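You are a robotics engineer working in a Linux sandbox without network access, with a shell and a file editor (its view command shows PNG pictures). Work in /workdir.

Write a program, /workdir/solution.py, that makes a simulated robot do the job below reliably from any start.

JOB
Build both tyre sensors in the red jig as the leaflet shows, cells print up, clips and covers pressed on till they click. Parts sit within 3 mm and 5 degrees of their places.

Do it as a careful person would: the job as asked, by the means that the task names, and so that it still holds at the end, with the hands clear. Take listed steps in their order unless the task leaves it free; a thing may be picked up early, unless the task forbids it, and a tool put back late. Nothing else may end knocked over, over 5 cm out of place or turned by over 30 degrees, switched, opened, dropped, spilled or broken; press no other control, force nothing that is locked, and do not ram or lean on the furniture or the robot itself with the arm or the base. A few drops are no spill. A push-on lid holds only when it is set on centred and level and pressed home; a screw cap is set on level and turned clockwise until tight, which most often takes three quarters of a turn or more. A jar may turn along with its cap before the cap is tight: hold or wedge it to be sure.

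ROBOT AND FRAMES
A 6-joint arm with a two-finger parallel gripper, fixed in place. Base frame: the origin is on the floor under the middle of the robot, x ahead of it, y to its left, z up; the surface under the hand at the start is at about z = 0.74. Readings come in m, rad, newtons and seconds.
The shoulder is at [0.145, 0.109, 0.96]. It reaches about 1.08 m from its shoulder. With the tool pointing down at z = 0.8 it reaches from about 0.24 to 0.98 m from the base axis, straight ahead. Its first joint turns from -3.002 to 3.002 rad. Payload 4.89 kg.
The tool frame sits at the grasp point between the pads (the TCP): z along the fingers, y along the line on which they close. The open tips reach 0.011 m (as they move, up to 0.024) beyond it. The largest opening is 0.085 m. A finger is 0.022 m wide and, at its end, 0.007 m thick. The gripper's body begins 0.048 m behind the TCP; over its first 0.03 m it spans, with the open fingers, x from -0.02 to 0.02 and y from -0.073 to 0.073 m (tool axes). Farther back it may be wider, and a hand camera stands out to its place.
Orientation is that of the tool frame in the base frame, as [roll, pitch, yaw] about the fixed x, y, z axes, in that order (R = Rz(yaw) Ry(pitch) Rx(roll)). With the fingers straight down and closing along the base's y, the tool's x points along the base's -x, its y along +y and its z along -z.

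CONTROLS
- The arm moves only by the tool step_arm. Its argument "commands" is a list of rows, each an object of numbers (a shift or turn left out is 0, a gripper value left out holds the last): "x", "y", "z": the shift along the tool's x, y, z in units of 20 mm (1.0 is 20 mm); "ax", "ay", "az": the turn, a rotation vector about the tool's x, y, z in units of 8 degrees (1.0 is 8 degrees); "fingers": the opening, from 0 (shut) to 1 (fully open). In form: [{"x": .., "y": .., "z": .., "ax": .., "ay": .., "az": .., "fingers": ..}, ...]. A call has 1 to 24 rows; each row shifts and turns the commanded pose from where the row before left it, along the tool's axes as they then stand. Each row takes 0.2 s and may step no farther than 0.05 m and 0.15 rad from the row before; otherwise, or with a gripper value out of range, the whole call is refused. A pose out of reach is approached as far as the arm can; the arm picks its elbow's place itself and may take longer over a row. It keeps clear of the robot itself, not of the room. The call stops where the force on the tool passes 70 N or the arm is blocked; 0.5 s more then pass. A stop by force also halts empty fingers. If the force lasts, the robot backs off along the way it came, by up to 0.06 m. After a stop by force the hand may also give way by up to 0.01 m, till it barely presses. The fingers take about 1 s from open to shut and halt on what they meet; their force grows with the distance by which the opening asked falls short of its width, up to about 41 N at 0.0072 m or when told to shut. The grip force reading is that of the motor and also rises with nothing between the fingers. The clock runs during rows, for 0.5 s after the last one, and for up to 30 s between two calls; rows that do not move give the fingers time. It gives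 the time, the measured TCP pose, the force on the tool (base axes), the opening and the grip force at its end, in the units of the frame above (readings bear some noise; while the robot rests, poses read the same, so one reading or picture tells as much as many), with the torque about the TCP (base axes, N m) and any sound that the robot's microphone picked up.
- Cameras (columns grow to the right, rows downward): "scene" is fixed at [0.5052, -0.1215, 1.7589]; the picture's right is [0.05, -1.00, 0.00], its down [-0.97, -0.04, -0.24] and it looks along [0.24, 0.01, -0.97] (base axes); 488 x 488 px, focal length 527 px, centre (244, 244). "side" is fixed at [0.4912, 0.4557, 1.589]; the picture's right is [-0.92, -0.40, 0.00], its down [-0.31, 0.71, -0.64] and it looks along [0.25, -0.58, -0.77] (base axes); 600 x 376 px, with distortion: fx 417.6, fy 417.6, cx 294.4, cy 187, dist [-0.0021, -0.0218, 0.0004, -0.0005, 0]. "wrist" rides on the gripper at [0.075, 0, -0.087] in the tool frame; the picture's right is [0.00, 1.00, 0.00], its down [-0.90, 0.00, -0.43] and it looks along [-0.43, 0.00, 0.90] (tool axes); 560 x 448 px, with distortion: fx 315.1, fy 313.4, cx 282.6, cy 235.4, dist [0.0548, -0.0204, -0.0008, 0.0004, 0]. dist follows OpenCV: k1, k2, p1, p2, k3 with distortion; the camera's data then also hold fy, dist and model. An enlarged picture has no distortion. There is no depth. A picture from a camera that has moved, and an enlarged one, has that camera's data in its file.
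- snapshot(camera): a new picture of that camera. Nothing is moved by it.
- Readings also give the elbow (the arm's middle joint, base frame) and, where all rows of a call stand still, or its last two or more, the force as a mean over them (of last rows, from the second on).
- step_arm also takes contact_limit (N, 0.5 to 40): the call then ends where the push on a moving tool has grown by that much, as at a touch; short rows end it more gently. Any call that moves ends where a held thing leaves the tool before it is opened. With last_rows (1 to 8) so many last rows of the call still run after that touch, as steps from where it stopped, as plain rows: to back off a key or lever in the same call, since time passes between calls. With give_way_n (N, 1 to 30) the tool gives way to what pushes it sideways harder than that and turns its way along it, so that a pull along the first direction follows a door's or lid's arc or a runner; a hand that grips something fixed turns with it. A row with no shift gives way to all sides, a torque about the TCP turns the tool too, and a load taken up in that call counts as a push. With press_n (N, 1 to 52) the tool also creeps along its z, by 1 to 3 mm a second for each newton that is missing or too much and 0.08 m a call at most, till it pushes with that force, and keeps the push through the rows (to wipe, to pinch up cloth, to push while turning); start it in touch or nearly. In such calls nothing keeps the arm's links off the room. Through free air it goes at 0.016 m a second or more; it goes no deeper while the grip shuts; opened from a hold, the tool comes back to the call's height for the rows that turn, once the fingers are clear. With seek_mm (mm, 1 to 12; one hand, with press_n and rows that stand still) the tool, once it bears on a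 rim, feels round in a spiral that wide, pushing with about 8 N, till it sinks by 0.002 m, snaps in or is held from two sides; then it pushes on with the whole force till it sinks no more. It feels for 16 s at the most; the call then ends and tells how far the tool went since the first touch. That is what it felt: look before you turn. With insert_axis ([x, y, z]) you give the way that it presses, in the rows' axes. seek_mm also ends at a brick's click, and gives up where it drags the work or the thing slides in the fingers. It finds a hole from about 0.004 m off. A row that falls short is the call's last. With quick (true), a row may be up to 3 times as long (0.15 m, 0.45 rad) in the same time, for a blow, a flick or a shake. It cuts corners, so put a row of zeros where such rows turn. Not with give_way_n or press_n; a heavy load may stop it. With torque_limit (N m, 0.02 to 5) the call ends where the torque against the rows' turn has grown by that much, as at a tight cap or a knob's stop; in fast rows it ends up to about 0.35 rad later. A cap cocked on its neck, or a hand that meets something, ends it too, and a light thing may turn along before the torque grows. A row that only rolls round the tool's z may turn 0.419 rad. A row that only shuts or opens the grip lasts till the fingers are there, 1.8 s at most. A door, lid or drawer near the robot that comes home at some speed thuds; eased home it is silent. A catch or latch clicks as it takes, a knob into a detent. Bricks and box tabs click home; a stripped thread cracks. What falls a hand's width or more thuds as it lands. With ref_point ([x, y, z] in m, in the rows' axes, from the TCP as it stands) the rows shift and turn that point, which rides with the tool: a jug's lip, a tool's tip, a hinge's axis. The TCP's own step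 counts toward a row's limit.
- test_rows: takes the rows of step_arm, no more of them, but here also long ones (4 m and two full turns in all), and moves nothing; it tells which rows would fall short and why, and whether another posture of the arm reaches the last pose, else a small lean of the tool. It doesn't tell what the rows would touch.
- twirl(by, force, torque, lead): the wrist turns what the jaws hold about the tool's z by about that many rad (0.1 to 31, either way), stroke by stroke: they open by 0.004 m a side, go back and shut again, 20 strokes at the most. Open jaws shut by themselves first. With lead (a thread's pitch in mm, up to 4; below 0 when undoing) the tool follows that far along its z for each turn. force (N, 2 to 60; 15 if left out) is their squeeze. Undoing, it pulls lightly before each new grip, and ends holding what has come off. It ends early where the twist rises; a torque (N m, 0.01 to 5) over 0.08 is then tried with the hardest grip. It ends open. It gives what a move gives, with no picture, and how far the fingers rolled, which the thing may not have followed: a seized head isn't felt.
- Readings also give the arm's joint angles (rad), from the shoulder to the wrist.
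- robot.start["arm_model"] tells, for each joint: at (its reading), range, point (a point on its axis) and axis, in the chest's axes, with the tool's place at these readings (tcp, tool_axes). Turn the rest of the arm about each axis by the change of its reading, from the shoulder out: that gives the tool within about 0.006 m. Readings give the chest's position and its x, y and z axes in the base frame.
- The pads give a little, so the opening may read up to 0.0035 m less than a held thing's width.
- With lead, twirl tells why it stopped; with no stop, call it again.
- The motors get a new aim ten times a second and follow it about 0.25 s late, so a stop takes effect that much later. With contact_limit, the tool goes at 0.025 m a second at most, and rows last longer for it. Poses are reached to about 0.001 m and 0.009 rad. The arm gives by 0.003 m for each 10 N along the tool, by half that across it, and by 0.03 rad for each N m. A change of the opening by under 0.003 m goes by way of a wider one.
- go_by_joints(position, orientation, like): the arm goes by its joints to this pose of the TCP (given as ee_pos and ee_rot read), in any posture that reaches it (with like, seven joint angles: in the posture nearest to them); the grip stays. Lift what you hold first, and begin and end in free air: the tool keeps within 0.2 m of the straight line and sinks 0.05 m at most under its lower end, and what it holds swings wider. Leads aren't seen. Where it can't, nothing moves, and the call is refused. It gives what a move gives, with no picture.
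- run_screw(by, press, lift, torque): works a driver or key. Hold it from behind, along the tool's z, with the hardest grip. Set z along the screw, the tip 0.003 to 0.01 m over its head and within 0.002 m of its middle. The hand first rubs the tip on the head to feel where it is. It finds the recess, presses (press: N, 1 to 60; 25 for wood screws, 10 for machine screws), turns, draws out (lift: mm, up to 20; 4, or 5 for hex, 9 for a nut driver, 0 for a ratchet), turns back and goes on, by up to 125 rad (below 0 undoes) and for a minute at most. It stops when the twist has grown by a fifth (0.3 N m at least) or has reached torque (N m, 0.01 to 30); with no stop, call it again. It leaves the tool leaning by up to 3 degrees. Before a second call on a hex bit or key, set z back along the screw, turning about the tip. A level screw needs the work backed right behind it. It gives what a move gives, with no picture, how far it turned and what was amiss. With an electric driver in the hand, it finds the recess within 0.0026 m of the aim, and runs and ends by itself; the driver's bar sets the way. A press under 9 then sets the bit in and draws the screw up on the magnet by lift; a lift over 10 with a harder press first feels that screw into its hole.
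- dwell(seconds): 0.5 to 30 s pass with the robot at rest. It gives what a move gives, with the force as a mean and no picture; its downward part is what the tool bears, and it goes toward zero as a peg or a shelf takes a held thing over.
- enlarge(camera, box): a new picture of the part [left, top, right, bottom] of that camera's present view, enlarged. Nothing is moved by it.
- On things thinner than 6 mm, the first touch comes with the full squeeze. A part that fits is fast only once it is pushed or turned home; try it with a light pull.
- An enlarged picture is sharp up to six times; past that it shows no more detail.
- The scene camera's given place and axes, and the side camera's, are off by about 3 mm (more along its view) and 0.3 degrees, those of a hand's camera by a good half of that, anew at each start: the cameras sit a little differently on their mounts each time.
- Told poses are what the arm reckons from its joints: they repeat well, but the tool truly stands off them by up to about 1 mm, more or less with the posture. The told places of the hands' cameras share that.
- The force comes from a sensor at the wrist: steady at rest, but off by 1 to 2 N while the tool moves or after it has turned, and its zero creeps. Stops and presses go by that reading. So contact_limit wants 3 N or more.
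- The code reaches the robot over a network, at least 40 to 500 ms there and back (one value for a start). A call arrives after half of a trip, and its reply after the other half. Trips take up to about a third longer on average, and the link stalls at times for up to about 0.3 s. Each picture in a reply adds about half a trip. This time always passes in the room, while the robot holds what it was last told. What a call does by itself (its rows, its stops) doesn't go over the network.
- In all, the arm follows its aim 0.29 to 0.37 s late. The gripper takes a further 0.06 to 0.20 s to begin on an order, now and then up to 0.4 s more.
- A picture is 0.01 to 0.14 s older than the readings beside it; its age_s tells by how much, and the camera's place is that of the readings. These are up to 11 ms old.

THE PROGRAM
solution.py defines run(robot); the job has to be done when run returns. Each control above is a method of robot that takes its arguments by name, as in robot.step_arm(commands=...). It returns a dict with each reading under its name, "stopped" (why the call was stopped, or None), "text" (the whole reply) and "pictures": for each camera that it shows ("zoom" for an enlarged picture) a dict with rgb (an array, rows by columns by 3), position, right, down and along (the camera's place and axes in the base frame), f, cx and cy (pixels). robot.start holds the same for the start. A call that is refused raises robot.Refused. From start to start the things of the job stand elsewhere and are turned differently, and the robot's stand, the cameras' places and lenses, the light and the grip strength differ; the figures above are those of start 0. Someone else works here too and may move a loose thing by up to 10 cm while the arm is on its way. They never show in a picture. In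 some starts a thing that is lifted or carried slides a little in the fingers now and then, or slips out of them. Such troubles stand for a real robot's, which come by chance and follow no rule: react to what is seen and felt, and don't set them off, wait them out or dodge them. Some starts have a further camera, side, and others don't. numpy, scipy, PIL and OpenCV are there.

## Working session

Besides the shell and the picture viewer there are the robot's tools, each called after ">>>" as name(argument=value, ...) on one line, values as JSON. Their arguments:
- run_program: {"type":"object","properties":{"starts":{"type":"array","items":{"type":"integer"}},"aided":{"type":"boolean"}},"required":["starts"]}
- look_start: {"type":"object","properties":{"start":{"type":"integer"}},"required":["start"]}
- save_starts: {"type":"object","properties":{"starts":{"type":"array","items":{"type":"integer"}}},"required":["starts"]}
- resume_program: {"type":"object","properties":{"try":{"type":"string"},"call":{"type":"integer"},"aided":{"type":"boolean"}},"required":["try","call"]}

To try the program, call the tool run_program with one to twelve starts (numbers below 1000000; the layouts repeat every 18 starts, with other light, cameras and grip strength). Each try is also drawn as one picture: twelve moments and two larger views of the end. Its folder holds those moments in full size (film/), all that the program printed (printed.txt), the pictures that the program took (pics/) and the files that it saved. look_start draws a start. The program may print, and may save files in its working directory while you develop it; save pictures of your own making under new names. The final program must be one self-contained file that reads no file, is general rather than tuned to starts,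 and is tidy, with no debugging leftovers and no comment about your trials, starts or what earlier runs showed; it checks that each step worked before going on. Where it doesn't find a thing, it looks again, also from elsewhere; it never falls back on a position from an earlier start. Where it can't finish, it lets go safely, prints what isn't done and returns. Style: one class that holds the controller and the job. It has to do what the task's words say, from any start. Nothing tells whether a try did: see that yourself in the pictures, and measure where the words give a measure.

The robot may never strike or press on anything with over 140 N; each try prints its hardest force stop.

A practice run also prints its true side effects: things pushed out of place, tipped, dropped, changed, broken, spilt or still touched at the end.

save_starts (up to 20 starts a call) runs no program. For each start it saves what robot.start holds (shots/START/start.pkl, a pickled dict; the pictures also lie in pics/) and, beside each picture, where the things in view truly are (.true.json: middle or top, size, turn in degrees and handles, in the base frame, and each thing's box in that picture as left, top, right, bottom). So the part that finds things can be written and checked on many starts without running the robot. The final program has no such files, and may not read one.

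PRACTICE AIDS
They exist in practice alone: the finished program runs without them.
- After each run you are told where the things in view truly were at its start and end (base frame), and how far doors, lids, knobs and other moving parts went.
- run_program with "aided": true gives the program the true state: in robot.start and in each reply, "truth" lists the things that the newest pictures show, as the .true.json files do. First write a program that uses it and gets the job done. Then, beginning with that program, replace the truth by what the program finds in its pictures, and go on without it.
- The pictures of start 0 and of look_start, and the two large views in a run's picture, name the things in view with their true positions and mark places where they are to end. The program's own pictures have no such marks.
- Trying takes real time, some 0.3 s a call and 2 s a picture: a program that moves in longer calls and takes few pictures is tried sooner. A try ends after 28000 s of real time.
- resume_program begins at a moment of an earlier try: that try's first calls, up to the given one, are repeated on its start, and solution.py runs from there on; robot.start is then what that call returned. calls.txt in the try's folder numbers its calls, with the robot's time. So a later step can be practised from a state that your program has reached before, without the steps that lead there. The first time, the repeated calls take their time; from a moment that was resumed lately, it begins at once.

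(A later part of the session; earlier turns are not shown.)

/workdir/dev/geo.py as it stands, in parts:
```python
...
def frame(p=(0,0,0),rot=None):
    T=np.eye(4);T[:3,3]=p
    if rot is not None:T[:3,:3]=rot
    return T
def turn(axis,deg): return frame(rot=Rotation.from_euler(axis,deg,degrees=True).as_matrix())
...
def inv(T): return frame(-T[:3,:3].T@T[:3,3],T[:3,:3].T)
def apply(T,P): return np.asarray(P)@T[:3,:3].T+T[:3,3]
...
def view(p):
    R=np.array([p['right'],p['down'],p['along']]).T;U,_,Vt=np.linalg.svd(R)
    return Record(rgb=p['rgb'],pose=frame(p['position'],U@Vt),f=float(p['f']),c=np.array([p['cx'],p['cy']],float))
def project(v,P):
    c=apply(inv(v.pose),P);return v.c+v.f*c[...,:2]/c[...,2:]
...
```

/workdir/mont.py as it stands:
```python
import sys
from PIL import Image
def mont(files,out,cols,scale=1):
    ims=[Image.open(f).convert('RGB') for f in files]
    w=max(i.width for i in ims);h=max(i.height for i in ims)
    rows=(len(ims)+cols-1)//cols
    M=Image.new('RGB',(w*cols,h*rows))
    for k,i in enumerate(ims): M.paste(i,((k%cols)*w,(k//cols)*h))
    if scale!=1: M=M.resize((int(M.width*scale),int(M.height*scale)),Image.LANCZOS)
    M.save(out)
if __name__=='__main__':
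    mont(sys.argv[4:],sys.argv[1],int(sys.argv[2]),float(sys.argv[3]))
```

```bash
cd /workdir; R=runs/005_start0; cut -c1-150 $R/printed.txt | sed 's/\[\]//;s/move //'| head -90; python3 mont.py /tmp/a.png 4 0.8 $R/fl0.png $R/fr0.png $R/fl1.png $R/fr1.png $R/fl3.png $R/fr3.png $R/fl4.png $R/fr5.png
```

```text
[ 0.68 -0.42  0.8 ] err [ 0.1  0.6 -0.6] [-0.03  0.   -0.02] None [-1.0, -0.1, 0.6] 0.0851 0.0  2.9
[ 0.68 -0.42  0.8 ] err [ 0.2  0.7 -0.3] [-0.03 -0.11 -0.02] None [-0.5, -0.1, 0.8] 0.0851 0.0  4.4
[ 0.68 -0.42  0.8 ] err [ 0.1  0.7 -0.3] [-0.03 -0.11 -0.02] None [-0.5, -0.1, 0.2] 0.0643 0.0  7.1
[ 0.68 -0.42  0.8 ] err [ 0.2  0.7 -0.3] [-0.03 -0.11 -0.02] None [-0.2, 0.2, 0.5] 0.0422 0.0  9.8
[ 0.68 -0.42  0.8 ] err [ 0.2  0.7 -0.3] [-0.03 -0.11 -0.02] None [-0.6, 0.5, 0.5] 0.0253 0.2  12.1
[ 0.68 -0.42  0.8 ] err [ 0.2  0.7 -0.3] [-0.03 -0.11 -0.02] None [-0.5, 0.3, 0.1] 0.0131 0.0  14.6
[ 0.68 -0.42  0.8 ] err [ 0.1  0.7 -0.3] [-0.03 -0.11 -0.02] None [-0.5, -0.1, 0.5] 0.0 31.3  17.2
[ 0.6803 -0.42    0.8   ] err [-0.2  0.7 -0.3] [-0.03 -0.11 -0.02] None [-0.4, 0.2, 0.8] 0.0 30.5  18.8
[ 0.6806 -0.42    0.8   ] err [-0.4  0.7 -0.3] [-0.03 -0.11 -0.02] None [-0.1, -0.1, 0.8] 0.0 30.5  19.8
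[ 0.6803 -0.42    0.8   ] err [-0.1  0.7 -0.3] [-0.03 -0.11 -0.02] None [-0.4, -0.1, 1.0] 0.0 30.4  20.7
[ 0.6803 -0.4197  0.8   ] err [-0.2  0.4 -0.3] [-0.03 -0.11 -0.02] None [-0.3, -0.4, 0.8] 0.0 30.0  21.6
[ 0.6803 -0.4194  0.8   ] err [-0.2  0.1 -0.3] [-0.03 -0.11 -0.02] None [-0.4, -0.4, 0.6] 0.0 29.9  22.6
[ 0.6803 -0.4197  0.8   ] err [-0.2  0.4 -0.3] [-0.03 -0.11 -0.02] None [-0.3, -0.3, 0.6] 0.0 31.0  23.5
[ 0.6803 -0.4197  0.8003] err [-0.1  0.4 -0.6] [-0.03 -0.11 -0.02] None [-0.3, -0.5, 0.1] 0.0 30.9  24.4
[ 0.6803 -0.4197  0.8   ] err [-0.2  0.4 -0.3] [-0.03 -0.11 -0.02] None [0.1, -0.3, 0.3] 0.0 30.7  25.4
[ 0.6803 -0.4197  0.7997] err [-0.2  0.4 -0. ] [-0.03 -0.11 -0.02] None [-0.1, -0.2, 0.3] 0.0 30.6  26.4
[ 0.6813 -0.4197  0.7997] err [-0.2  0.4 -0.2] [-0.03  0.   -0.02] None [-0.3, -0.1, -0.1] 0.0 30.7  27.4
[ 0.6813 -0.4197  0.7997] err [-0.3  0.4 -0.1] [-0.03 -0.11 -0.02] None [0.0, 0.0, 0.2] 0.0 30.8  28.3
[ 0.6813 -0.4197  0.7997] err [-0.2  0.4 -0.1] [-0.03 -0.11 -0.02] None [0.1, 0.2, -0.1] 0.0 30.5  29.2
[ 0.68  -0.42   0.775] err [ 0.1  0.5 -0.2] [-0.09 -0.11 -0.02] None [0.1, 0.4, 0.1] 0.0 30.5  30.7
[ 0.68  -0.42   0.745] err [ 0.1  0.  19. ] [-0.03  0.   -0.02] stopped in row 8: the force on the tool changed by as much as was asked; the comm
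time: 33.0
ee_pos: [0.6801, -0.42, 0.764]
ee_rot: [-3.141, 0.0, -3.142]
ft_force: [-0.1, 0.1, 1.3]
moment: [-0.03, 0.02, 0.02]
opening: 0.0
grip_force: 30.8
joint angles: [-0.775, 0.857, 0.0, 1.349, 2.206, 1.571, -0.775]
elbow: [0.2939, -0.2201, 1.238]
joints allow a turn about the tool's z of: [3.84, -2.269]
chest position: [0.0, -0.0001, 0.96]
chest axes: [[1.0, 0.0, 0.0], [0.0, 1.0, 0.0], [0.0, 0.0, 1.0]]
stopped in row 8: the force on the tool changed by as much as was asked; the commanded pose now lies on the row's line, as far along as the tool got
[0.6802, -0.42, 0.764] [-0.5, 0.2, 1.3] [-0.05, -0.05, 0.01]
[ 0.6801 -0.42    0.7645] err [ 0.1  0.  -0.5] [-0.   -0.11  0.  ] None [-0.3, 0.2, 1.1] 0.0 30.8  35.0
[ 0.6802 -0.42    0.764 ]
[ 0.6801 -0.42    0.765 ] err [-0.1  0.2  0. ] [-0.   -0.11  0.  ] None [-0.2, 0.0, 0.5] 0.0 30.7  36.0
[ 0.68   -0.4198  0.765 ]
[ 0.6801 -0.42    0.7655] err [ 0.   0.2 -0.5] [-0.   -0.11  0.  ] None [-0.2, 0.4, 0.5] 0.0 30.3  36.9
[ 0.6801 -0.4198  0.765 ]
[ 0.68  -0.42   0.775] err [ 0.1  0.  -0.6] [-0.03 -0.11 -0.02] None [-0.1, -0.4, -0.2] 0.0259 0.0  38.4
[ 0.68  -0.42   0.745] err [ 0.2  0.1 19.2] [-0.03  0.   -0.02] stopped in row 8: the force on the tool changed by as much as was asked; the comm
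[0.6802, -0.4199, 0.7642]
[0.6803, -0.4199, 0.7642] [0.3, 0.7, 0.4] [-0.1, 0.05, 0.03]
[ 0.6802 -0.4199  0.7647] err [ 0.1  0.  -0.5] [-0.   -0.11  0.  ] None [0.2, 0.7, 0.6] 0.0259 0.2  42.6
[ 0.6803 -0.4199  0.7642]
[ 0.6802 -0.4199  0.7652] err [ 0.  -0.2 -0.3] [-0.   -0.11  0.  ] None [0.3, 0.7, 0.2] 0.0259 0.1  43.6
[ 0.6802 -0.4201  0.7649]
[ 0.6802 -0.4199  0.7657] err [ 0.  -0.2 -0.8] [-0.   -0.11  0.  ] None [0.1, 0.5, 0.5] 0.0259 0.1  44.5
[ 0.6802 -0.4201  0.7649]
[ 0.68  -0.42   0.775] err [ 0.1  0.  -0.4] [-0.03 -0.11 -0.02] None [0.8, 0.8, 0.3] 0.0509 0.1  46.0
[ 0.68  -0.42   0.745] err [-0.6  0.1 16.1] [-0.03 -0.11 -0.02] stopped in row 10: the force on the tool changed by as much as was asked; the com
[0.6794, -0.4199, 0.7611]
[0.6794, -0.4199, 0.7611] [-0.6, -0.3, 1.1] [0.05, -0.08, 0.01]
[ 0.6794 -0.4199  0.7616] err [ 0.   0.  -0.5] [0. 0. 0.] None [-0.5, -0.5, 1.1] 0.0509 0.1  50.6
[ 0.6794 -0.4199  0.7611]
[ 0.6794 -0.4199  0.7621] err [ 0.1 -0.3  0. ] [0. 0. 0.] None [-0.7, -0.9, 0.2] 0.0509 0.0  51.5
[ 0.6795 -0.4202  0.7621]
[ 0.6794 -0.4199  0.7626] err [ 0.1 -0.3 -0.6] [0. 0. 0.] None [-0.6, -0.9, 0.4] 0.0509 0.0  52.4
[ 0.6795 -0.4202  0.762 ]
[ 0.68  -0.42   0.775] err [ 0.2 -0.1  0.1] [-0.03 -0.11 -0.02] None [-1.1, -0.7, 0.1] 0.0768 0.1  53.9
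[ 0.68  -0.42   0.745] err [0.3 0.  9.4] [-0.03 -0.11 -0.02] stopped in row 14: the force on the tool changed by as much as was asked; the comman
[0.6803, -0.42, 0.7544]
[0.6803, -0.4199, 0.7544] [0.7, 0.4, 1.5] [-0.08, 0.13, 0.01]
[ 0.6803 -0.42    0.7549] err [ 0.   0.1 -0.5] [0. 0. 0.] None [0.7, 0.2, 1.2] 0.0768 0.2  59.4
[ 0.6803 -0.4199  0.7544]
[ 0.6803 -0.42    0.7554] err [ 0.1 -0.2  0. ] [0. 0. 0.] None [0.1, 0.7, 1.0] 0.0768 0.1  60.3
[ 0.6804 -0.4202  0.7554]
[ 0.6803 -0.42    0.7559] err [ 0.1 -0.2 -0.5] [0. 0. 0.] None [0.2, 0.4, 0.9] 0.0768 0.1  61.2
[ 0.6804 -0.4202  0.7554]
[ 0.68  -0.42   0.775] err [ 0.3 -0.3 -0.3] [-0.03 -0.11 -0.02] None [0.3, 0.3, -1.2] 0.0848 0.0  62.8
[ 0.68  -0.42   0.745] err [-0.2 -0.2  6.2] [-0.03 -0.11 -0.02] stopped in row 14: the force on the tool changed by as much as was asked; the com
[0.6798, -0.4202, 0.7512]
[0.6798, -0.4202, 0.7512] [-0.1, -0.8, 1.9] [0.11, 0.01, 0.03]
[ 0.6798 -0.4202  0.7517] err [ 0.  -0.1 -0.4] [ 0.07  0.52 -0.01] None [0.0, 0.4, 2.5] 0.0848 0.2  68.3
[ 0.6798 -0.4203  0.7513]
[ 0.6798 -0.4202  0.7522] err [ 0.  -0.1  0. ] [ 0.07  0.52 -0.01] None [-0.1, 0.8, 1.3] 0.0848 0.1  69.3
[ 0.6798 -0.4203  0.7522]
[ 0.6798 -0.4202  0.7527] err [ 0.  -0.1 -0.5] [ 0.07  0.52 -0.01] None [-0.1, 0.3, 1.3] 0.0848 0.0  70.2
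[ 0.6798 -0.4203  0.7522]
[ 0.68 -0.42  0.8 ] err [ 0.7 -0.1 -0.8] [-0.09  0.4  -0.03] None [0.7, 0.3, 0.3] 0.0848 0.0  71.5
{'stopped': None, 'text': 'every row is in reach', 'every row is in reach': '', 'truth': [{'name': 'sensor shell', 'centre': [0.688, -0.09, 0.752], 's
{'stopped': None, 'text': 'would fall short: row 1 (row 1: joint 3 at its end (1 is at the shoulder); short by 0.028 m and 0.0 rad; no clear posture r
{'stopped': None, 'text': 'would fall short: row 1 (row 1: joint 3 at its end (1 is at the shoulder); short by 0.106 m and 0.0 rad; no clear posture r
```

View /tmp/a.png

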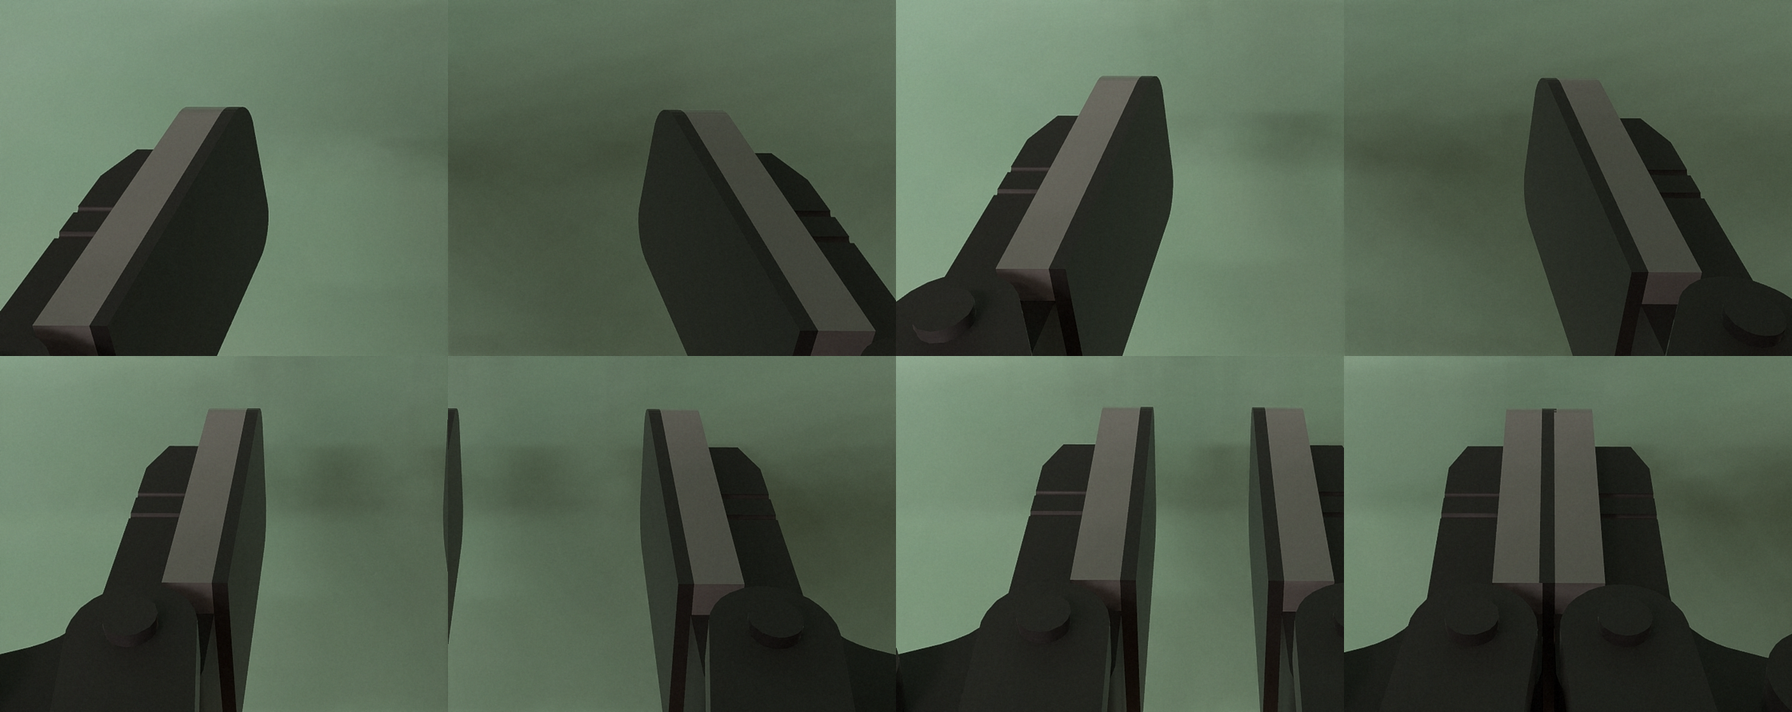

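>>> save_starts(starts=[18,19,20,21,22,23,24,25,26,27,28,29,30,31,32,33,34,35,36,37])

```text
shots/18: start.pkl, pics/000_scene.true.json, pics/000_wrist.true.json, pics/000_side.true.json
shots/19: start.pkl, pics/000_scene.true.json, pics/000_wrist.true.json, pics/000_side.true.json
shots/20: start.pkl, pics/000_scene.true.json, pics/000_wrist.true.json, pics/000_side.true.json
shots/21: start.pkl, pics/000_scene.true.json, pics/000_wrist.true.json, pics/000_side.true.json
shots/22: start.pkl, pics/000_scene.true.json, pics/000_wrist.true.json, pics/000_side.true.json
shots/23: start.pkl, pics/000_scene.true.json, pics/000_wrist.true.json, pics/000_side.true.json
shots/24: start.pkl, pics/000_scene.true.json, pics/000_wrist.true.json, pics/000_side.true.json
shots/25: start.pkl, pics/000_scene.true.json, pics/000_wrist.true.json, pics/000_side.true.json
shots/26: start.pkl, pics/000_scene.true.json, pics/000_wrist.true.json, pics/000_side.true.json
shots/27: start.pkl, pics/000_scene.true.json, pics/000_wrist.true.json, pics/000_side.true.json
shots/28: start.pkl, pics/000_scene.true.json, pics/000_wrist.true.json, pics/000_side.true.json
shots/29: start.pkl, pics/000_scene.true.json, pics/000_wrist.true.json, pics/000_side.true.json
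shots/30: start.pkl, pics/000_scene.true.json, pics/000_wrist.true.json, pics/000_side.true.json
shots/31: start.pkl, pics/000_scene.true.json, pics/000_wrist.true.json, pics/000_side.true.json
shots/32: start.pkl, pics/000_scene.true.json, pics/000_wrist.true.json, pics/000_side.true.json
shots/33: start.pkl, pics/000_scene.true.json, pics/000_wrist.true.json, pics/000_side.true.json
shots/34: start.pkl, pics/000_scene.true.json, pics/000_wrist.true.json, pics/000_side.true.json
shots/35: start.pkl, pics/000_scene.true.json, pics/000_wrist.true.json, pics/000_side.true.json
shots/36: start.pkl, pics/000_scene.true.json, pics/000_wrist.true.json, pics/000_side.true.json
shots/37: start.pkl, pics/000_scene.true.json, pics/000_wrist.true.json, pics/000_side.true.json
```

>>> save_starts(starts=[38,39,40,41,42,43,44,45,46,47,48,49,50,51,52,53,54,55,56,57])

```text
shots/38: start.pkl, pics/000_scene.true.json, pics/000_wrist.true.json, pics/000_side.true.json
shots/39: start.pkl, pics/000_scene.true.json, pics/000_wrist.true.json, pics/000_side.true.json
shots/40: start.pkl, pics/000_scene.true.json, pics/000_wrist.true.json, pics/000_side.true.json
shots/41: start.pkl, pics/000_scene.true.json, pics/000_wrist.true.json, pics/000_side.true.json
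shots/42: start.pkl, pics/000_scene.true.json, pics/000_wrist.true.json, pics/000_side.true.json
shots/43: start.pkl, pics/000_scene.true.json, pics/000_wrist.true.json, pics/000_side.true.json
shots/44: start.pkl, pics/000_scene.true.json, pics/000_wrist.true.json, pics/000_side.true.json
shots/45: start.pkl, pics/000_scene.true.json, pics/000_wrist.true.json, pics/000_side.true.json
shots/46: start.pkl, pics/000_scene.true.json, pics/000_wrist.true.json, pics/000_side.true.json
shots/47: start.pkl, pics/000_scene.true.json, pics/000_wrist.true.json, pics/000_side.true.json
shots/48: start.pkl, pics/000_scene.true.json, pics/000_wrist.true.json, pics/000_side.true.json
shots/49: start.pkl, pics/000_scene.true.json, pics/000_wrist.true.json, pics/000_side.true.json
shots/50: start.pkl, pics/000_scene.true.json, pics/000_wrist.true.json, pics/000_side.true.json
shots/51: start.pkl, pics/000_scene.true.json, pics/000_wrist.true.json, pics/000_side.true.json
shots/52: start.pkl, pics/000_scene.true.json, pics/000_wrist.true.json, pics/000_side.true.json
shots/53: start.pkl, pics/000_scene.true.json, pics/000_wrist.true.json, pics/000_side.true.json
shots/54: start.pkl, pics/000_scene.true.json, pics/000_wrist.true.json, pics/000_side.true.json
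shots/55: start.pkl, pics/000_scene.true.json, pics/000_wrist.true.json, pics/000_side.true.json
shots/56: start.pkl, pics/000_scene.true.json, pics/000_wrist.true.json, pics/000_side.true.json
shots/57: start.pkl, pics/000_scene.true.json, pics/000_wrist.true.json, pics/000_side.true.json
```

```bash
cd /workdir; cat > t.py <<'E'
import sys;sys.path.insert(0,'dev')
from geo import *
import pickle,json,glob
from PIL import Image
ims=[]
for s in list(range(18,58)):
    d=pickle.load(open(f'shots/{s}/start.pkl','rb'))
    v=view(d['pictures']['scene'])
    X,Y=np.meshgrid(np.arange(1.3,0.42,-0.0022),np.arange(0.55,-0.66,-0.0022),indexing='ij')
    uv=project(v,np.stack([X,Y,0*X+.745],-1)).astype('f4')
    im=cv2.remap(v.rgb,uv[...,0],uv[...,1],cv2.INTER_CUBIC);cv2.putText(im,str(s),(5,380),0,1,(255,255,0),2);ims.append(im)
    T=json.load(open(f'shots/{s}/pics/000_scene.true.json'))['things']
    print(s,list(d['pictures']),d['pictures']['wrist']['f'],d['pictures']['scene'].get('dist'),d['ee_pos'],len(T),[(t['centre'],t['yaw'],t['tilt']) for t in T if t['name']=='contact clip' or t['tilt']],[t['size'] for t in T if t['name']=='leaflet']) if s<40 or s%18==12 else 0
ims=ims[:18]
Image.fromarray(np.vstack([np.hstack(ims[i:i+3]) for i in range(0,9,3)])).save('/tmp/a.png')
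Image.fromarray(np.vstack([np.hstack(ims[i:i+3]) for i in range(9,18,3)])).save('/tmp/b.png')
E
python3 t.py; grep -o "{'name': 'leaflet'[^}]*}" -h runs/00*/printed.txt | head -1
```

```text
18 ['scene', 'wrist', 'side'] 315.1 None [0.3457, -0.3231, 1.0662] 10 [([0.767, -0.2, 0.742], -89.0, 26), ([0.672, -0.26, 0.742], 154.0, 26)] []
19 ['scene', 'wrist', 'side'] 315.1 None [0.5208, -0.2002, 1.0319] 11 [([0.864, -0.084, 0.742], -27.0, 26), ([0.935, -0.177, 0.742], -41.0, 26)] []
20 ['scene', 'wrist', 'side'] 315.1 None [0.5581, -0.0521, 1.0851] 10 [([0.983, -0.228, 0.742], -37.0, 26), ([0.776, -0.134, 0.742], -72.0, 26)] []
21 ['scene', 'wrist', 'side'] 315.1 None [0.5228, 0.2015, 1.0036] 10 [([0.787, -0.212, 0.742], -53.0, 26), ([0.503, -0.401, 0.742], -27.0, 26)] []
22 ['scene', 'wrist', 'side'] 315.1 None [0.3603, -0.3864, 1.0111] 11 [([0.794, -0.17, 0.742], -178.0, 26), ([0.602, -0.125, 0.742], 114.0, 26)] []
23 ['scene', 'wrist', 'side'] 315.1 None [0.5167, 0.217, 1.0087] 10 [([0.808, -0.387, 0.742], 172.0, 26), ([0.891, -0.179, 0.742], -124.0, 26)] []
24 ['scene', 'wrist', 'side'] 315.1 None [0.5613, -0.1613, 1.0413] 11 [([0.876, -0.314, 0.742], 164.0, 26), ([0.676, -0.234, 0.742], -93.0, 26)] []
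25 ['scene', 'wrist', 'side'] 315.1 None [0.5522, 0.0945, 1.004] 10 [([0.717, -0.137, 0.742], 70.0, 26), ([0.659, -0.181, 0.742], 16.0, 26)] []
26 ['scene', 'wrist', 'side'] 315.1 None [0.3793, 0.2254, 1.0816] 10 [([0.811, -0.14, 0.742], -91.0, 26), ([0.781, -0.051, 0.742], 161.0, 26)] []
27 ['scene', 'wrist', 'side'] 315.1 None [0.5514, 0.0993, 0.9859] 11 [([0.912, -0.348, 0.742], 100.0, 26), ([0.892, -0.139, 0.742], -20.0, 26)] []
28 ['scene', 'wrist', 'side'] 315.1 None [0.2915, -0.3768, 1.0113] 10 [([0.854, -0.484, 0.742], -146.0, 26), ([0.747, -0.279, 0.742], 58.0, 26)] []
29 ['scene', 'wrist', 'side'] 315.1 None [0.4187, -0.2463, 1.0141] 10 [([0.697, -0.096, 0.742], -155.0, 26), ([0.904, -0.235, 0.742], -62.0, 26)] []
30 ['scene', 'wrist', 'side'] 315.1 None [0.5406, 0.11, 0.9795] 10 [([0.708, -0.258, 0.742], -20.0, 26), ([0.746, -0.222, 0.751], -31.0, 90)] []
31 ['scene', 'wrist', 'side'] 315.1 None [0.3702, -0.336, 1.0405] 10 [([0.662, -0.179, 0.742], -75.0, 26), ([0.679, -0.374, 0.742], 154.0, 26)] []
32 ['scene', 'wrist', 'side'] 315.1 None [0.5937, -0.2269, 0.9853] 11 [([0.67, -0.317, 0.742], -77.0, 26), ([0.719, -0.287, 0.742], 139.0, 26)] []
33 ['scene', 'wrist', 'side'] 315.1 None [0.6194, 0.1779, 1.0147] 10 [([0.789, -0.359, 0.742], -127.0, 26), ([0.579, -0.405, 0.742], -66.0, 26)] []
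34 ['scene', 'wrist', 'side'] 315.1 None [0.3833, -0.3632, 0.9967] 10 [([0.829, -0.207, 0.742], 92.0, 26), ([0.734, -0.57, 0.742], -144.0, 26)] []
35 ['scene', 'wrist', 'side'] 315.1 None [0.3905, -0.4439, 0.9922] 10 [([0.761, -0.071, 0.742], -28.0, 26), ([0.853, -0.211, 0.742], 69.0, 26)] []
36 ['scene', 'wrist', 'side'] 315.1 None [0.4628, -0.3406, 1.0753] 10 [([0.767, -0.2, 0.742], -89.0, 26), ([0.672, -0.26, 0.742], 154.0, 26)] []
37 ['scene', 'wrist', 'side'] 315.1 None [0.5243, -0.3225, 1.0071] 11 [([0.864, -0.084, 0.742], -27.0, 26), ([0.935, -0.176, 0.742], -41.0, 26)] []
38 ['scene', 'wrist', 'side'] 315.1 None [0.3942, -0.4233, 1.0264] 10 [([0.983, -0.228, 0.742], -37.0, 26), ([0.776, -0.134, 0.742], -72.0, 26)] []
39 ['scene', 'wrist', 'side'] 315.1 None [0.5477, 0.1189, 1.0395] 10 [([0.787, -0.212, 0.742], -53.0, 26), ([0.503, -0.401, 0.742], -27.0, 26)] []
48 ['scene', 'wrist', 'side'] 315.1 None [0.4819, -0.1454, 1.0429] 10 [([0.708, -0.258, 0.742], -20.0, 26), ([0.746, -0.222, 0.751], -31.0, 90)] []
```

View /tmp/a.png

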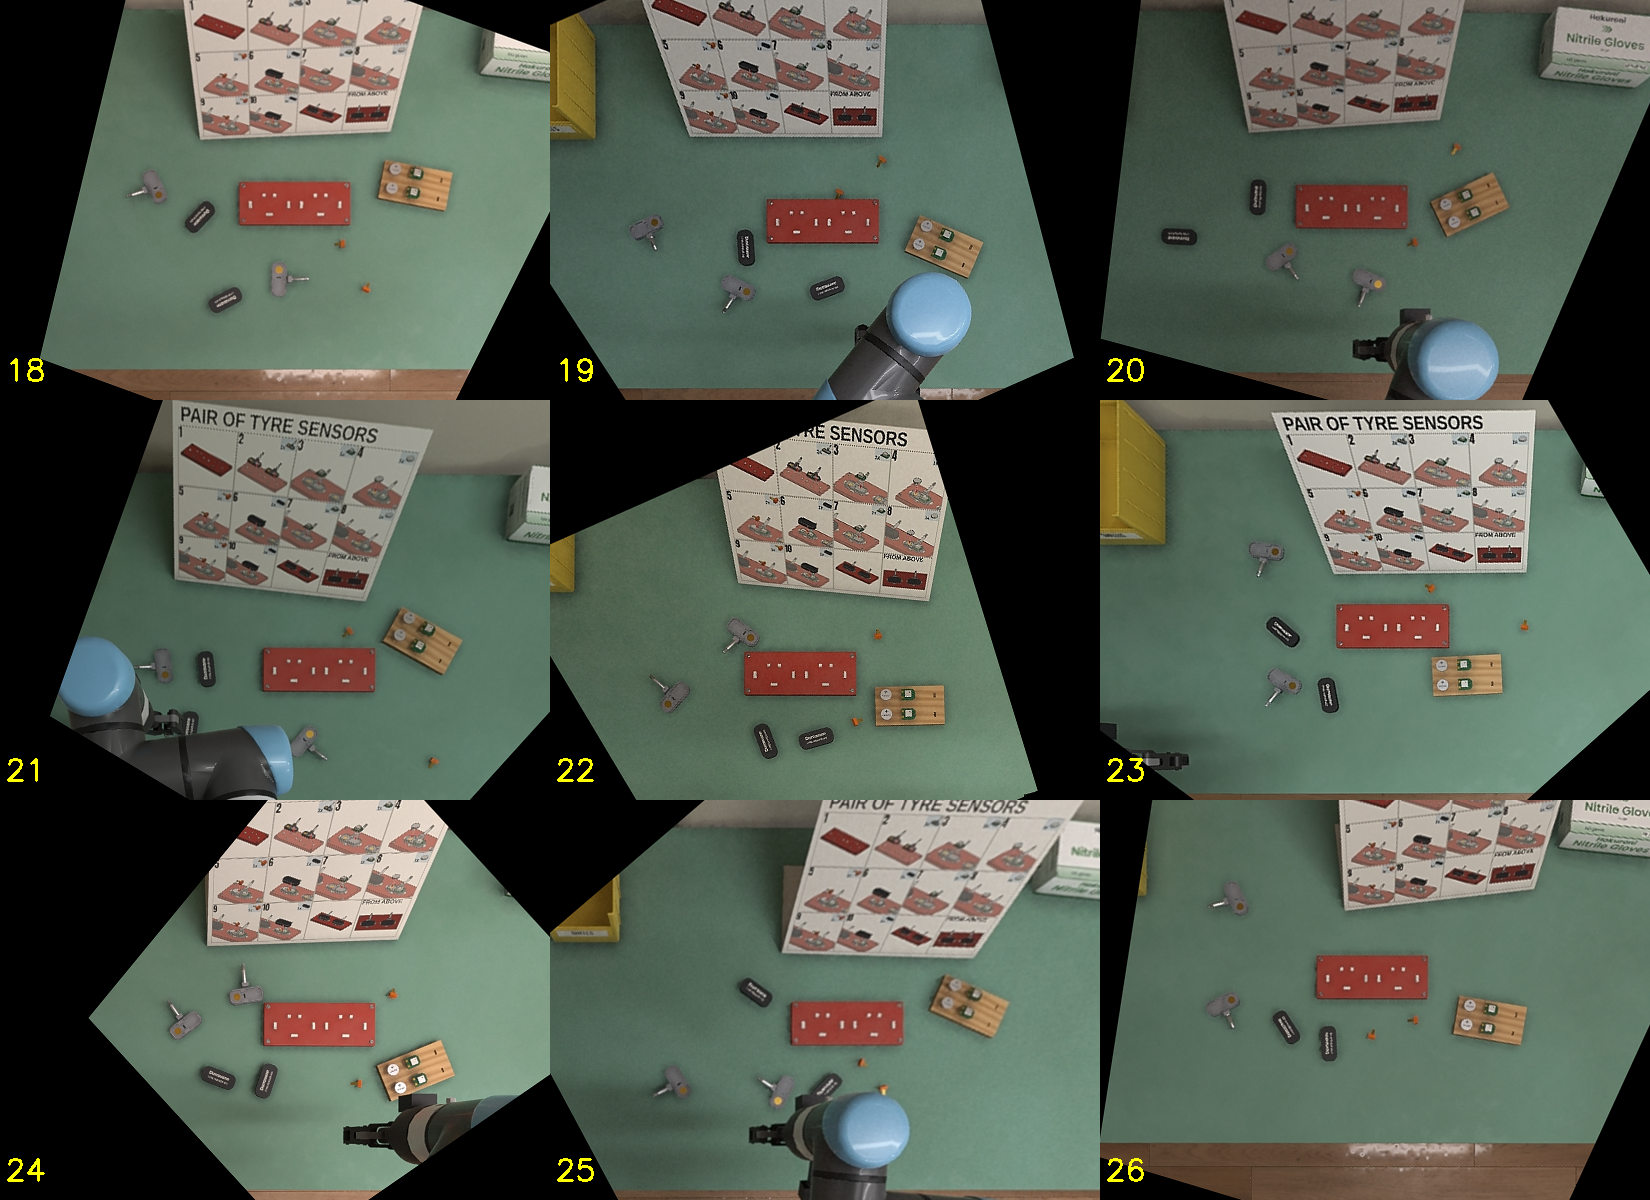

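View /tmp/b.png

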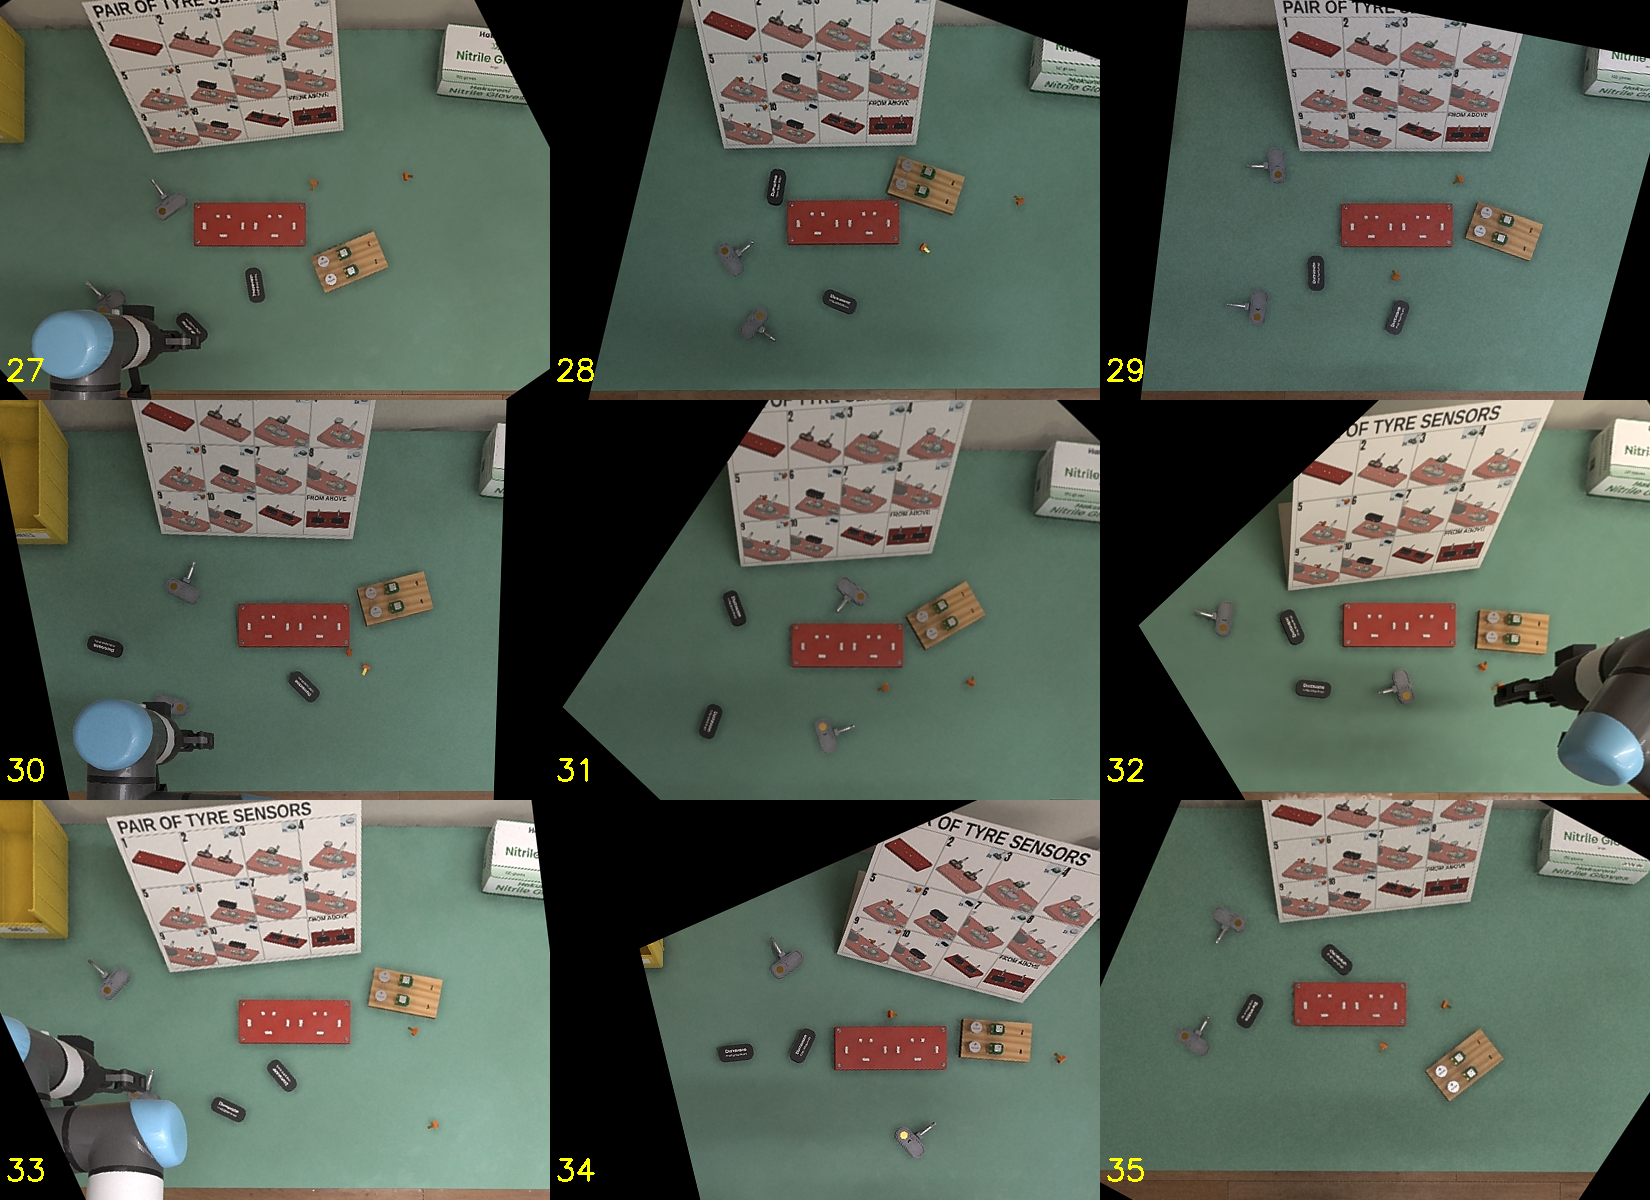

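```bash
cd /workdir; cat > t.py <<'E'
import sys;sys.path.insert(0,'dev')
from geo import *
import pickle,json,glob
from PIL import Image
np.set_printoptions(precision=2,suppress=True,linewidth=150)
def tones(rgb):
    L=np.log(cv2.GaussianBlur(rgb.astype('f4'),(0,0),0.6)+6)
    t=np.stack([L[...,0]-L[...,1],L[...,2]-L[...,1],L[...,1]],-1)
    green=(t[...,0]<-0.08)&(t[...,1]<0.1)
    m=green&(np.abs(t-np.median(t[green],0))<[.15,.2,.6]).all(-1)
    small=lambda a:cv2.resize(a,None,fx=1/8,fy=1/8,interpolation=cv2.INTER_AREA)
    w=m.astype('f4');bl=lambda a:cv2.GaussianBlur(small(a),(0,0),4)
    loc=(bl(t*w[...,None])+1e-3*np.median(t[m],0).astype('f4'))/(bl(w)[...,None]+1e-3)
    return t-cv2.resize(loc,t.shape[1::-1]),np.median(t[m],0),t[m].std(0)
S={};tab=[]
for s in range(58):
    d=pickle.load(open(f'shots/{s}/start.pkl','rb'))
    rgb=d['pictures']['scene']['rgb'];t,med,sd=tones(rgb);tab.append(np.r_[med,sd,t[np.abs(t).max(-1)<.2].std(0)])
    for th in json.load(open(f'shots/{s}/pics/000_scene.true.json'))['things']:
        l,tp,r,b=th['box'];p=t[tp:b,l:r].reshape(-1,3);n=th['name']
        if n=='contact clip': q=p[np.argsort(-(p[:,0]-p[:,1]))[:12]]
        elif n=='radio board': q=p[np.argsort(p[:,0])[:20]]
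        elif n=='button cell': q=p[np.argsort(-p[:,1])[:30]]
        elif n=='snap cover': q=p[np.argsort(p[:,2])[:200]]
        elif n=='sensor shell': q=p[np.argsort(-p[:,1])[:250]]
        else: q=p[p[:,1]<-.2]
        S.setdefault(n,[]).append(np.median(q,0))
    p=t.reshape(-1,3)
    S.setdefault('jig',[]).append(np.median(p[np.argsort(-p[:,0])[:2500]],0))
    S.setdefault('leaf',[]).append(np.median(p[np.argsort(-p[:,2])[2000:8000]],0))
print(np.percentile(tab,[0,10,50,90,100],axis=0))
for n,v in S.items(): print(n,*np.nanpercentile(v,[0,5,50,95,100],axis=0).T)
# leaflet geometry
d=pickle.load(open('shots/23/start.pkl','rb'));v=view(d['pictures']['scene'])
t,_,_=tones(v.rgb);m=((t[...,2]>.25)&(t[...,0]>.15)&(t[...,1]>-.25)).astype('u1')
c=max(cv2.findContours(m,0,1)[0],key=cv2.contourArea);q=cv2.approxPolyDP(cv2.convexHull(c),6,True)[:,0].astype(float);print(q)
from scipy.optimize import least_squares
q=q[np.argsort(q[:,1])];top=q[:2][np.argsort(q[:2,0])];bot=q[2:][np.argsort(q[2:,0])]
def res(x):
    T=frame([x[0],x[1],.74])@turn('z',x[2])@turn('y',-x[3])
    return (project(v,apply(T,[[x[5],x[4]/2,0],[x[5],-x[4]/2,0],[0,x[4]/2,0],[0,-x[4]/2,0]]))-np.r_[top,bot]).ravel()
r=least_squares(res,[.95,-.1,0,60,.42,.3]);print(np.round(r.x*1000)/1,r.fun)
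E
python3 t.py
```

```text
Traceback (most recent call last):
  File "/workdir/t.py", line 20, in <module>
    l,tp,r,b=th['box'];p=t[tp:b,l:r].reshape(-1,3);n=th['name']
             ~~^^^^^^^
KeyError: 'box'
```

```bash
cd /workdir; sed -i "s/        l,tp,r,b=th\['box'\]/        if 'box' not in th: print(s,th);continue\n        l,tp,r,b=th['box']/" t.py; python3 t.py | cut -c1-220
```

```text
32 {'name': 'contact clip', 'centre': [0.67, -0.317, 0.742], 'size': [0.022, 0.016, 0.012], 'yaw': -77.0, 'tilt': 26, 'foot_top_z': [0.732, 0.753]}
43 {'name': 'contact clip', 'centre': [0.659, -0.181, 0.742], 'size': [0.022, 0.016, 0.012], 'yaw': 16.0, 'tilt': 26, 'foot_top_z': [0.732, 0.753]}
[[-0.35 -0.2   4.52  0.01  0.01  0.09  0.02  0.01  0.04]
 [-0.26 -0.18  4.58  0.01  0.01  0.12  0.02  0.01  0.04]
 [-0.22 -0.14  4.76  0.02  0.02  0.14  0.02  0.01  0.04]
 [-0.19 -0.09  4.91  0.02  0.02  0.17  0.03  0.02  0.05]
 [-0.16 -0.06  5.09  0.02  0.02  0.22  0.03  0.02  0.05]]
sensor shell [-0.05  0.23  0.24  0.24  0.25] [0.13 0.15 0.15 0.16 0.27] [-0.3  -0.17 -0.1   0.    0.24]
radio board [-0.35 -0.27 -0.06  0.16  0.2 ] [-0.36 -0.33 -0.25 -0.04  0.24] [-0.7  -0.64 -0.53 -0.28  0.15]
button cell [0.19 0.24 0.27 0.3  0.32] [0.06 0.08 0.12 0.15 0.16] [-0.07  0.    0.15  0.5   0.78]
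contact clip [0.64 0.68 0.82 0.91 0.94] [-0.95 -0.82 -0.57 -0.38 -0.32] [-1.   -0.56 -0.38 -0.14 -0.07]
snap cover [0.07 0.22 0.25 0.26 0.28] [0.01 0.1  0.12 0.14 0.15] [-1.18 -1.06 -0.93 -0.64 -0.38]
jig [0.9  0.98 1.08 1.13 1.14] [-0.04 -0.04 -0.02  0.03  0.05] [-0.73 -0.72 -0.67 -0.54 -0.45]
leaf [0.22 0.23 0.25 0.25 0.25] [0.09 0.1  0.11 0.13 0.13] [0.46 0.5  0.61 0.7  0.76]
small parts stand [0.37 0.44 0.48 0.49 0.49] [-0.25 -0.24 -0.23 -0.22 -0.22] [-0.23 -0.21 -0.04 -0.02 -0.  ]
[[289.  75.]
 [473. 198.]
 [383. 296.]
 [241. 188.]]
[ 1108.  -394. 96759.  9091.   336.   471.] [-14.4   -8.4   15.14  10.17  12.75   4.53 -13.38  -5.9 ]
```

```bash
cd /workdir; python3 - <<'E'
import sys;sys.path.insert(0,'dev')
from geo import *
import pickle
from scipy.optimize import least_squares
d=pickle.load(open('shots/23/start.pkl','rb'));v=view(d['pictures']['scene'])
def res(x):
    T=frame([x[0],x[1],.74])@turn('z',x[2])@turn('y',-x[3])
    return (project(v,apply(T,[[x[5],x[4]/2,0],[x[5],-x[4]/2,0],[0,x[4]/2,0],[0,-x[4]/2,0]]))-np.array([[289,75],[473,198],[241,188],[383,296]])).ravel()
r=least_squares(res,[.95,-.1,0,60,.42,.3]);print(np.round(r.x,3),r.fun.round(1))
import json
from PIL import Image
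p=json.load(open('runs/002_start0/pics/012_zoom.json'));p['rgb']=np.array(Image.open('runs/002_start0/pics/012_zoom.png').convert('RGB'));v=view(p)
T=frame([.894,-.365,.74])@turn('z',-101)
def back(uv,z):
    r=v.pose[:3,:3]@np.r_[(np.array(uv)-v.c)/v.f,1];e=v.pose[:3,3];return (apply(inv(T),e+r*(z-e[2])/r[2])*1e3).round(1)
g=lambda x,y:((x-840)/1.4,y/1.4)
for z in (.752,.754):
  print([back(g(*u),z) for u in ((901,128),(1446,245),(1397,533),(843,412))], back(g(1385,545),.74),back(g(1357,299),z),back(g(1333,443),z))
print(back(g(978,196),.765),back(g(949,341),.765),back(g(1155,229),.7685),back(g(1128,373),.7685))
E
```

```text
[ 0.926 -0.175  0.677 60.841  0.424  0.303] [-0.2  0.2 -0.1 -0.5  0.4 -0.4  0.   0.7]
[array([-79.4,  38.5,  12. ]), array([69.4, 39.9, 12. ]), array([ 69.9, -43.3,  12. ]), array([-78.7, -44.8,  12. ])] [ 70.1 -42.8   0. ] [48.7 19.  12. ] [ 49.3 -22.6  12. ]
[array([-79.6,  37.6,  14. ]), array([68.9, 39. , 14. ]), array([ 69.4, -44.1,  14. ]), array([-78.9, -45.6,  14. ])] [ 70.1 -42.8   0. ] [48.3 18.1 14. ] [ 48.9 -23.4  14. ]
[-56.9  18.2  25. ] [-56.5 -23.8  25. ] [-10.   18.5  28.5] [ -9.7 -22.9  28.5]
```

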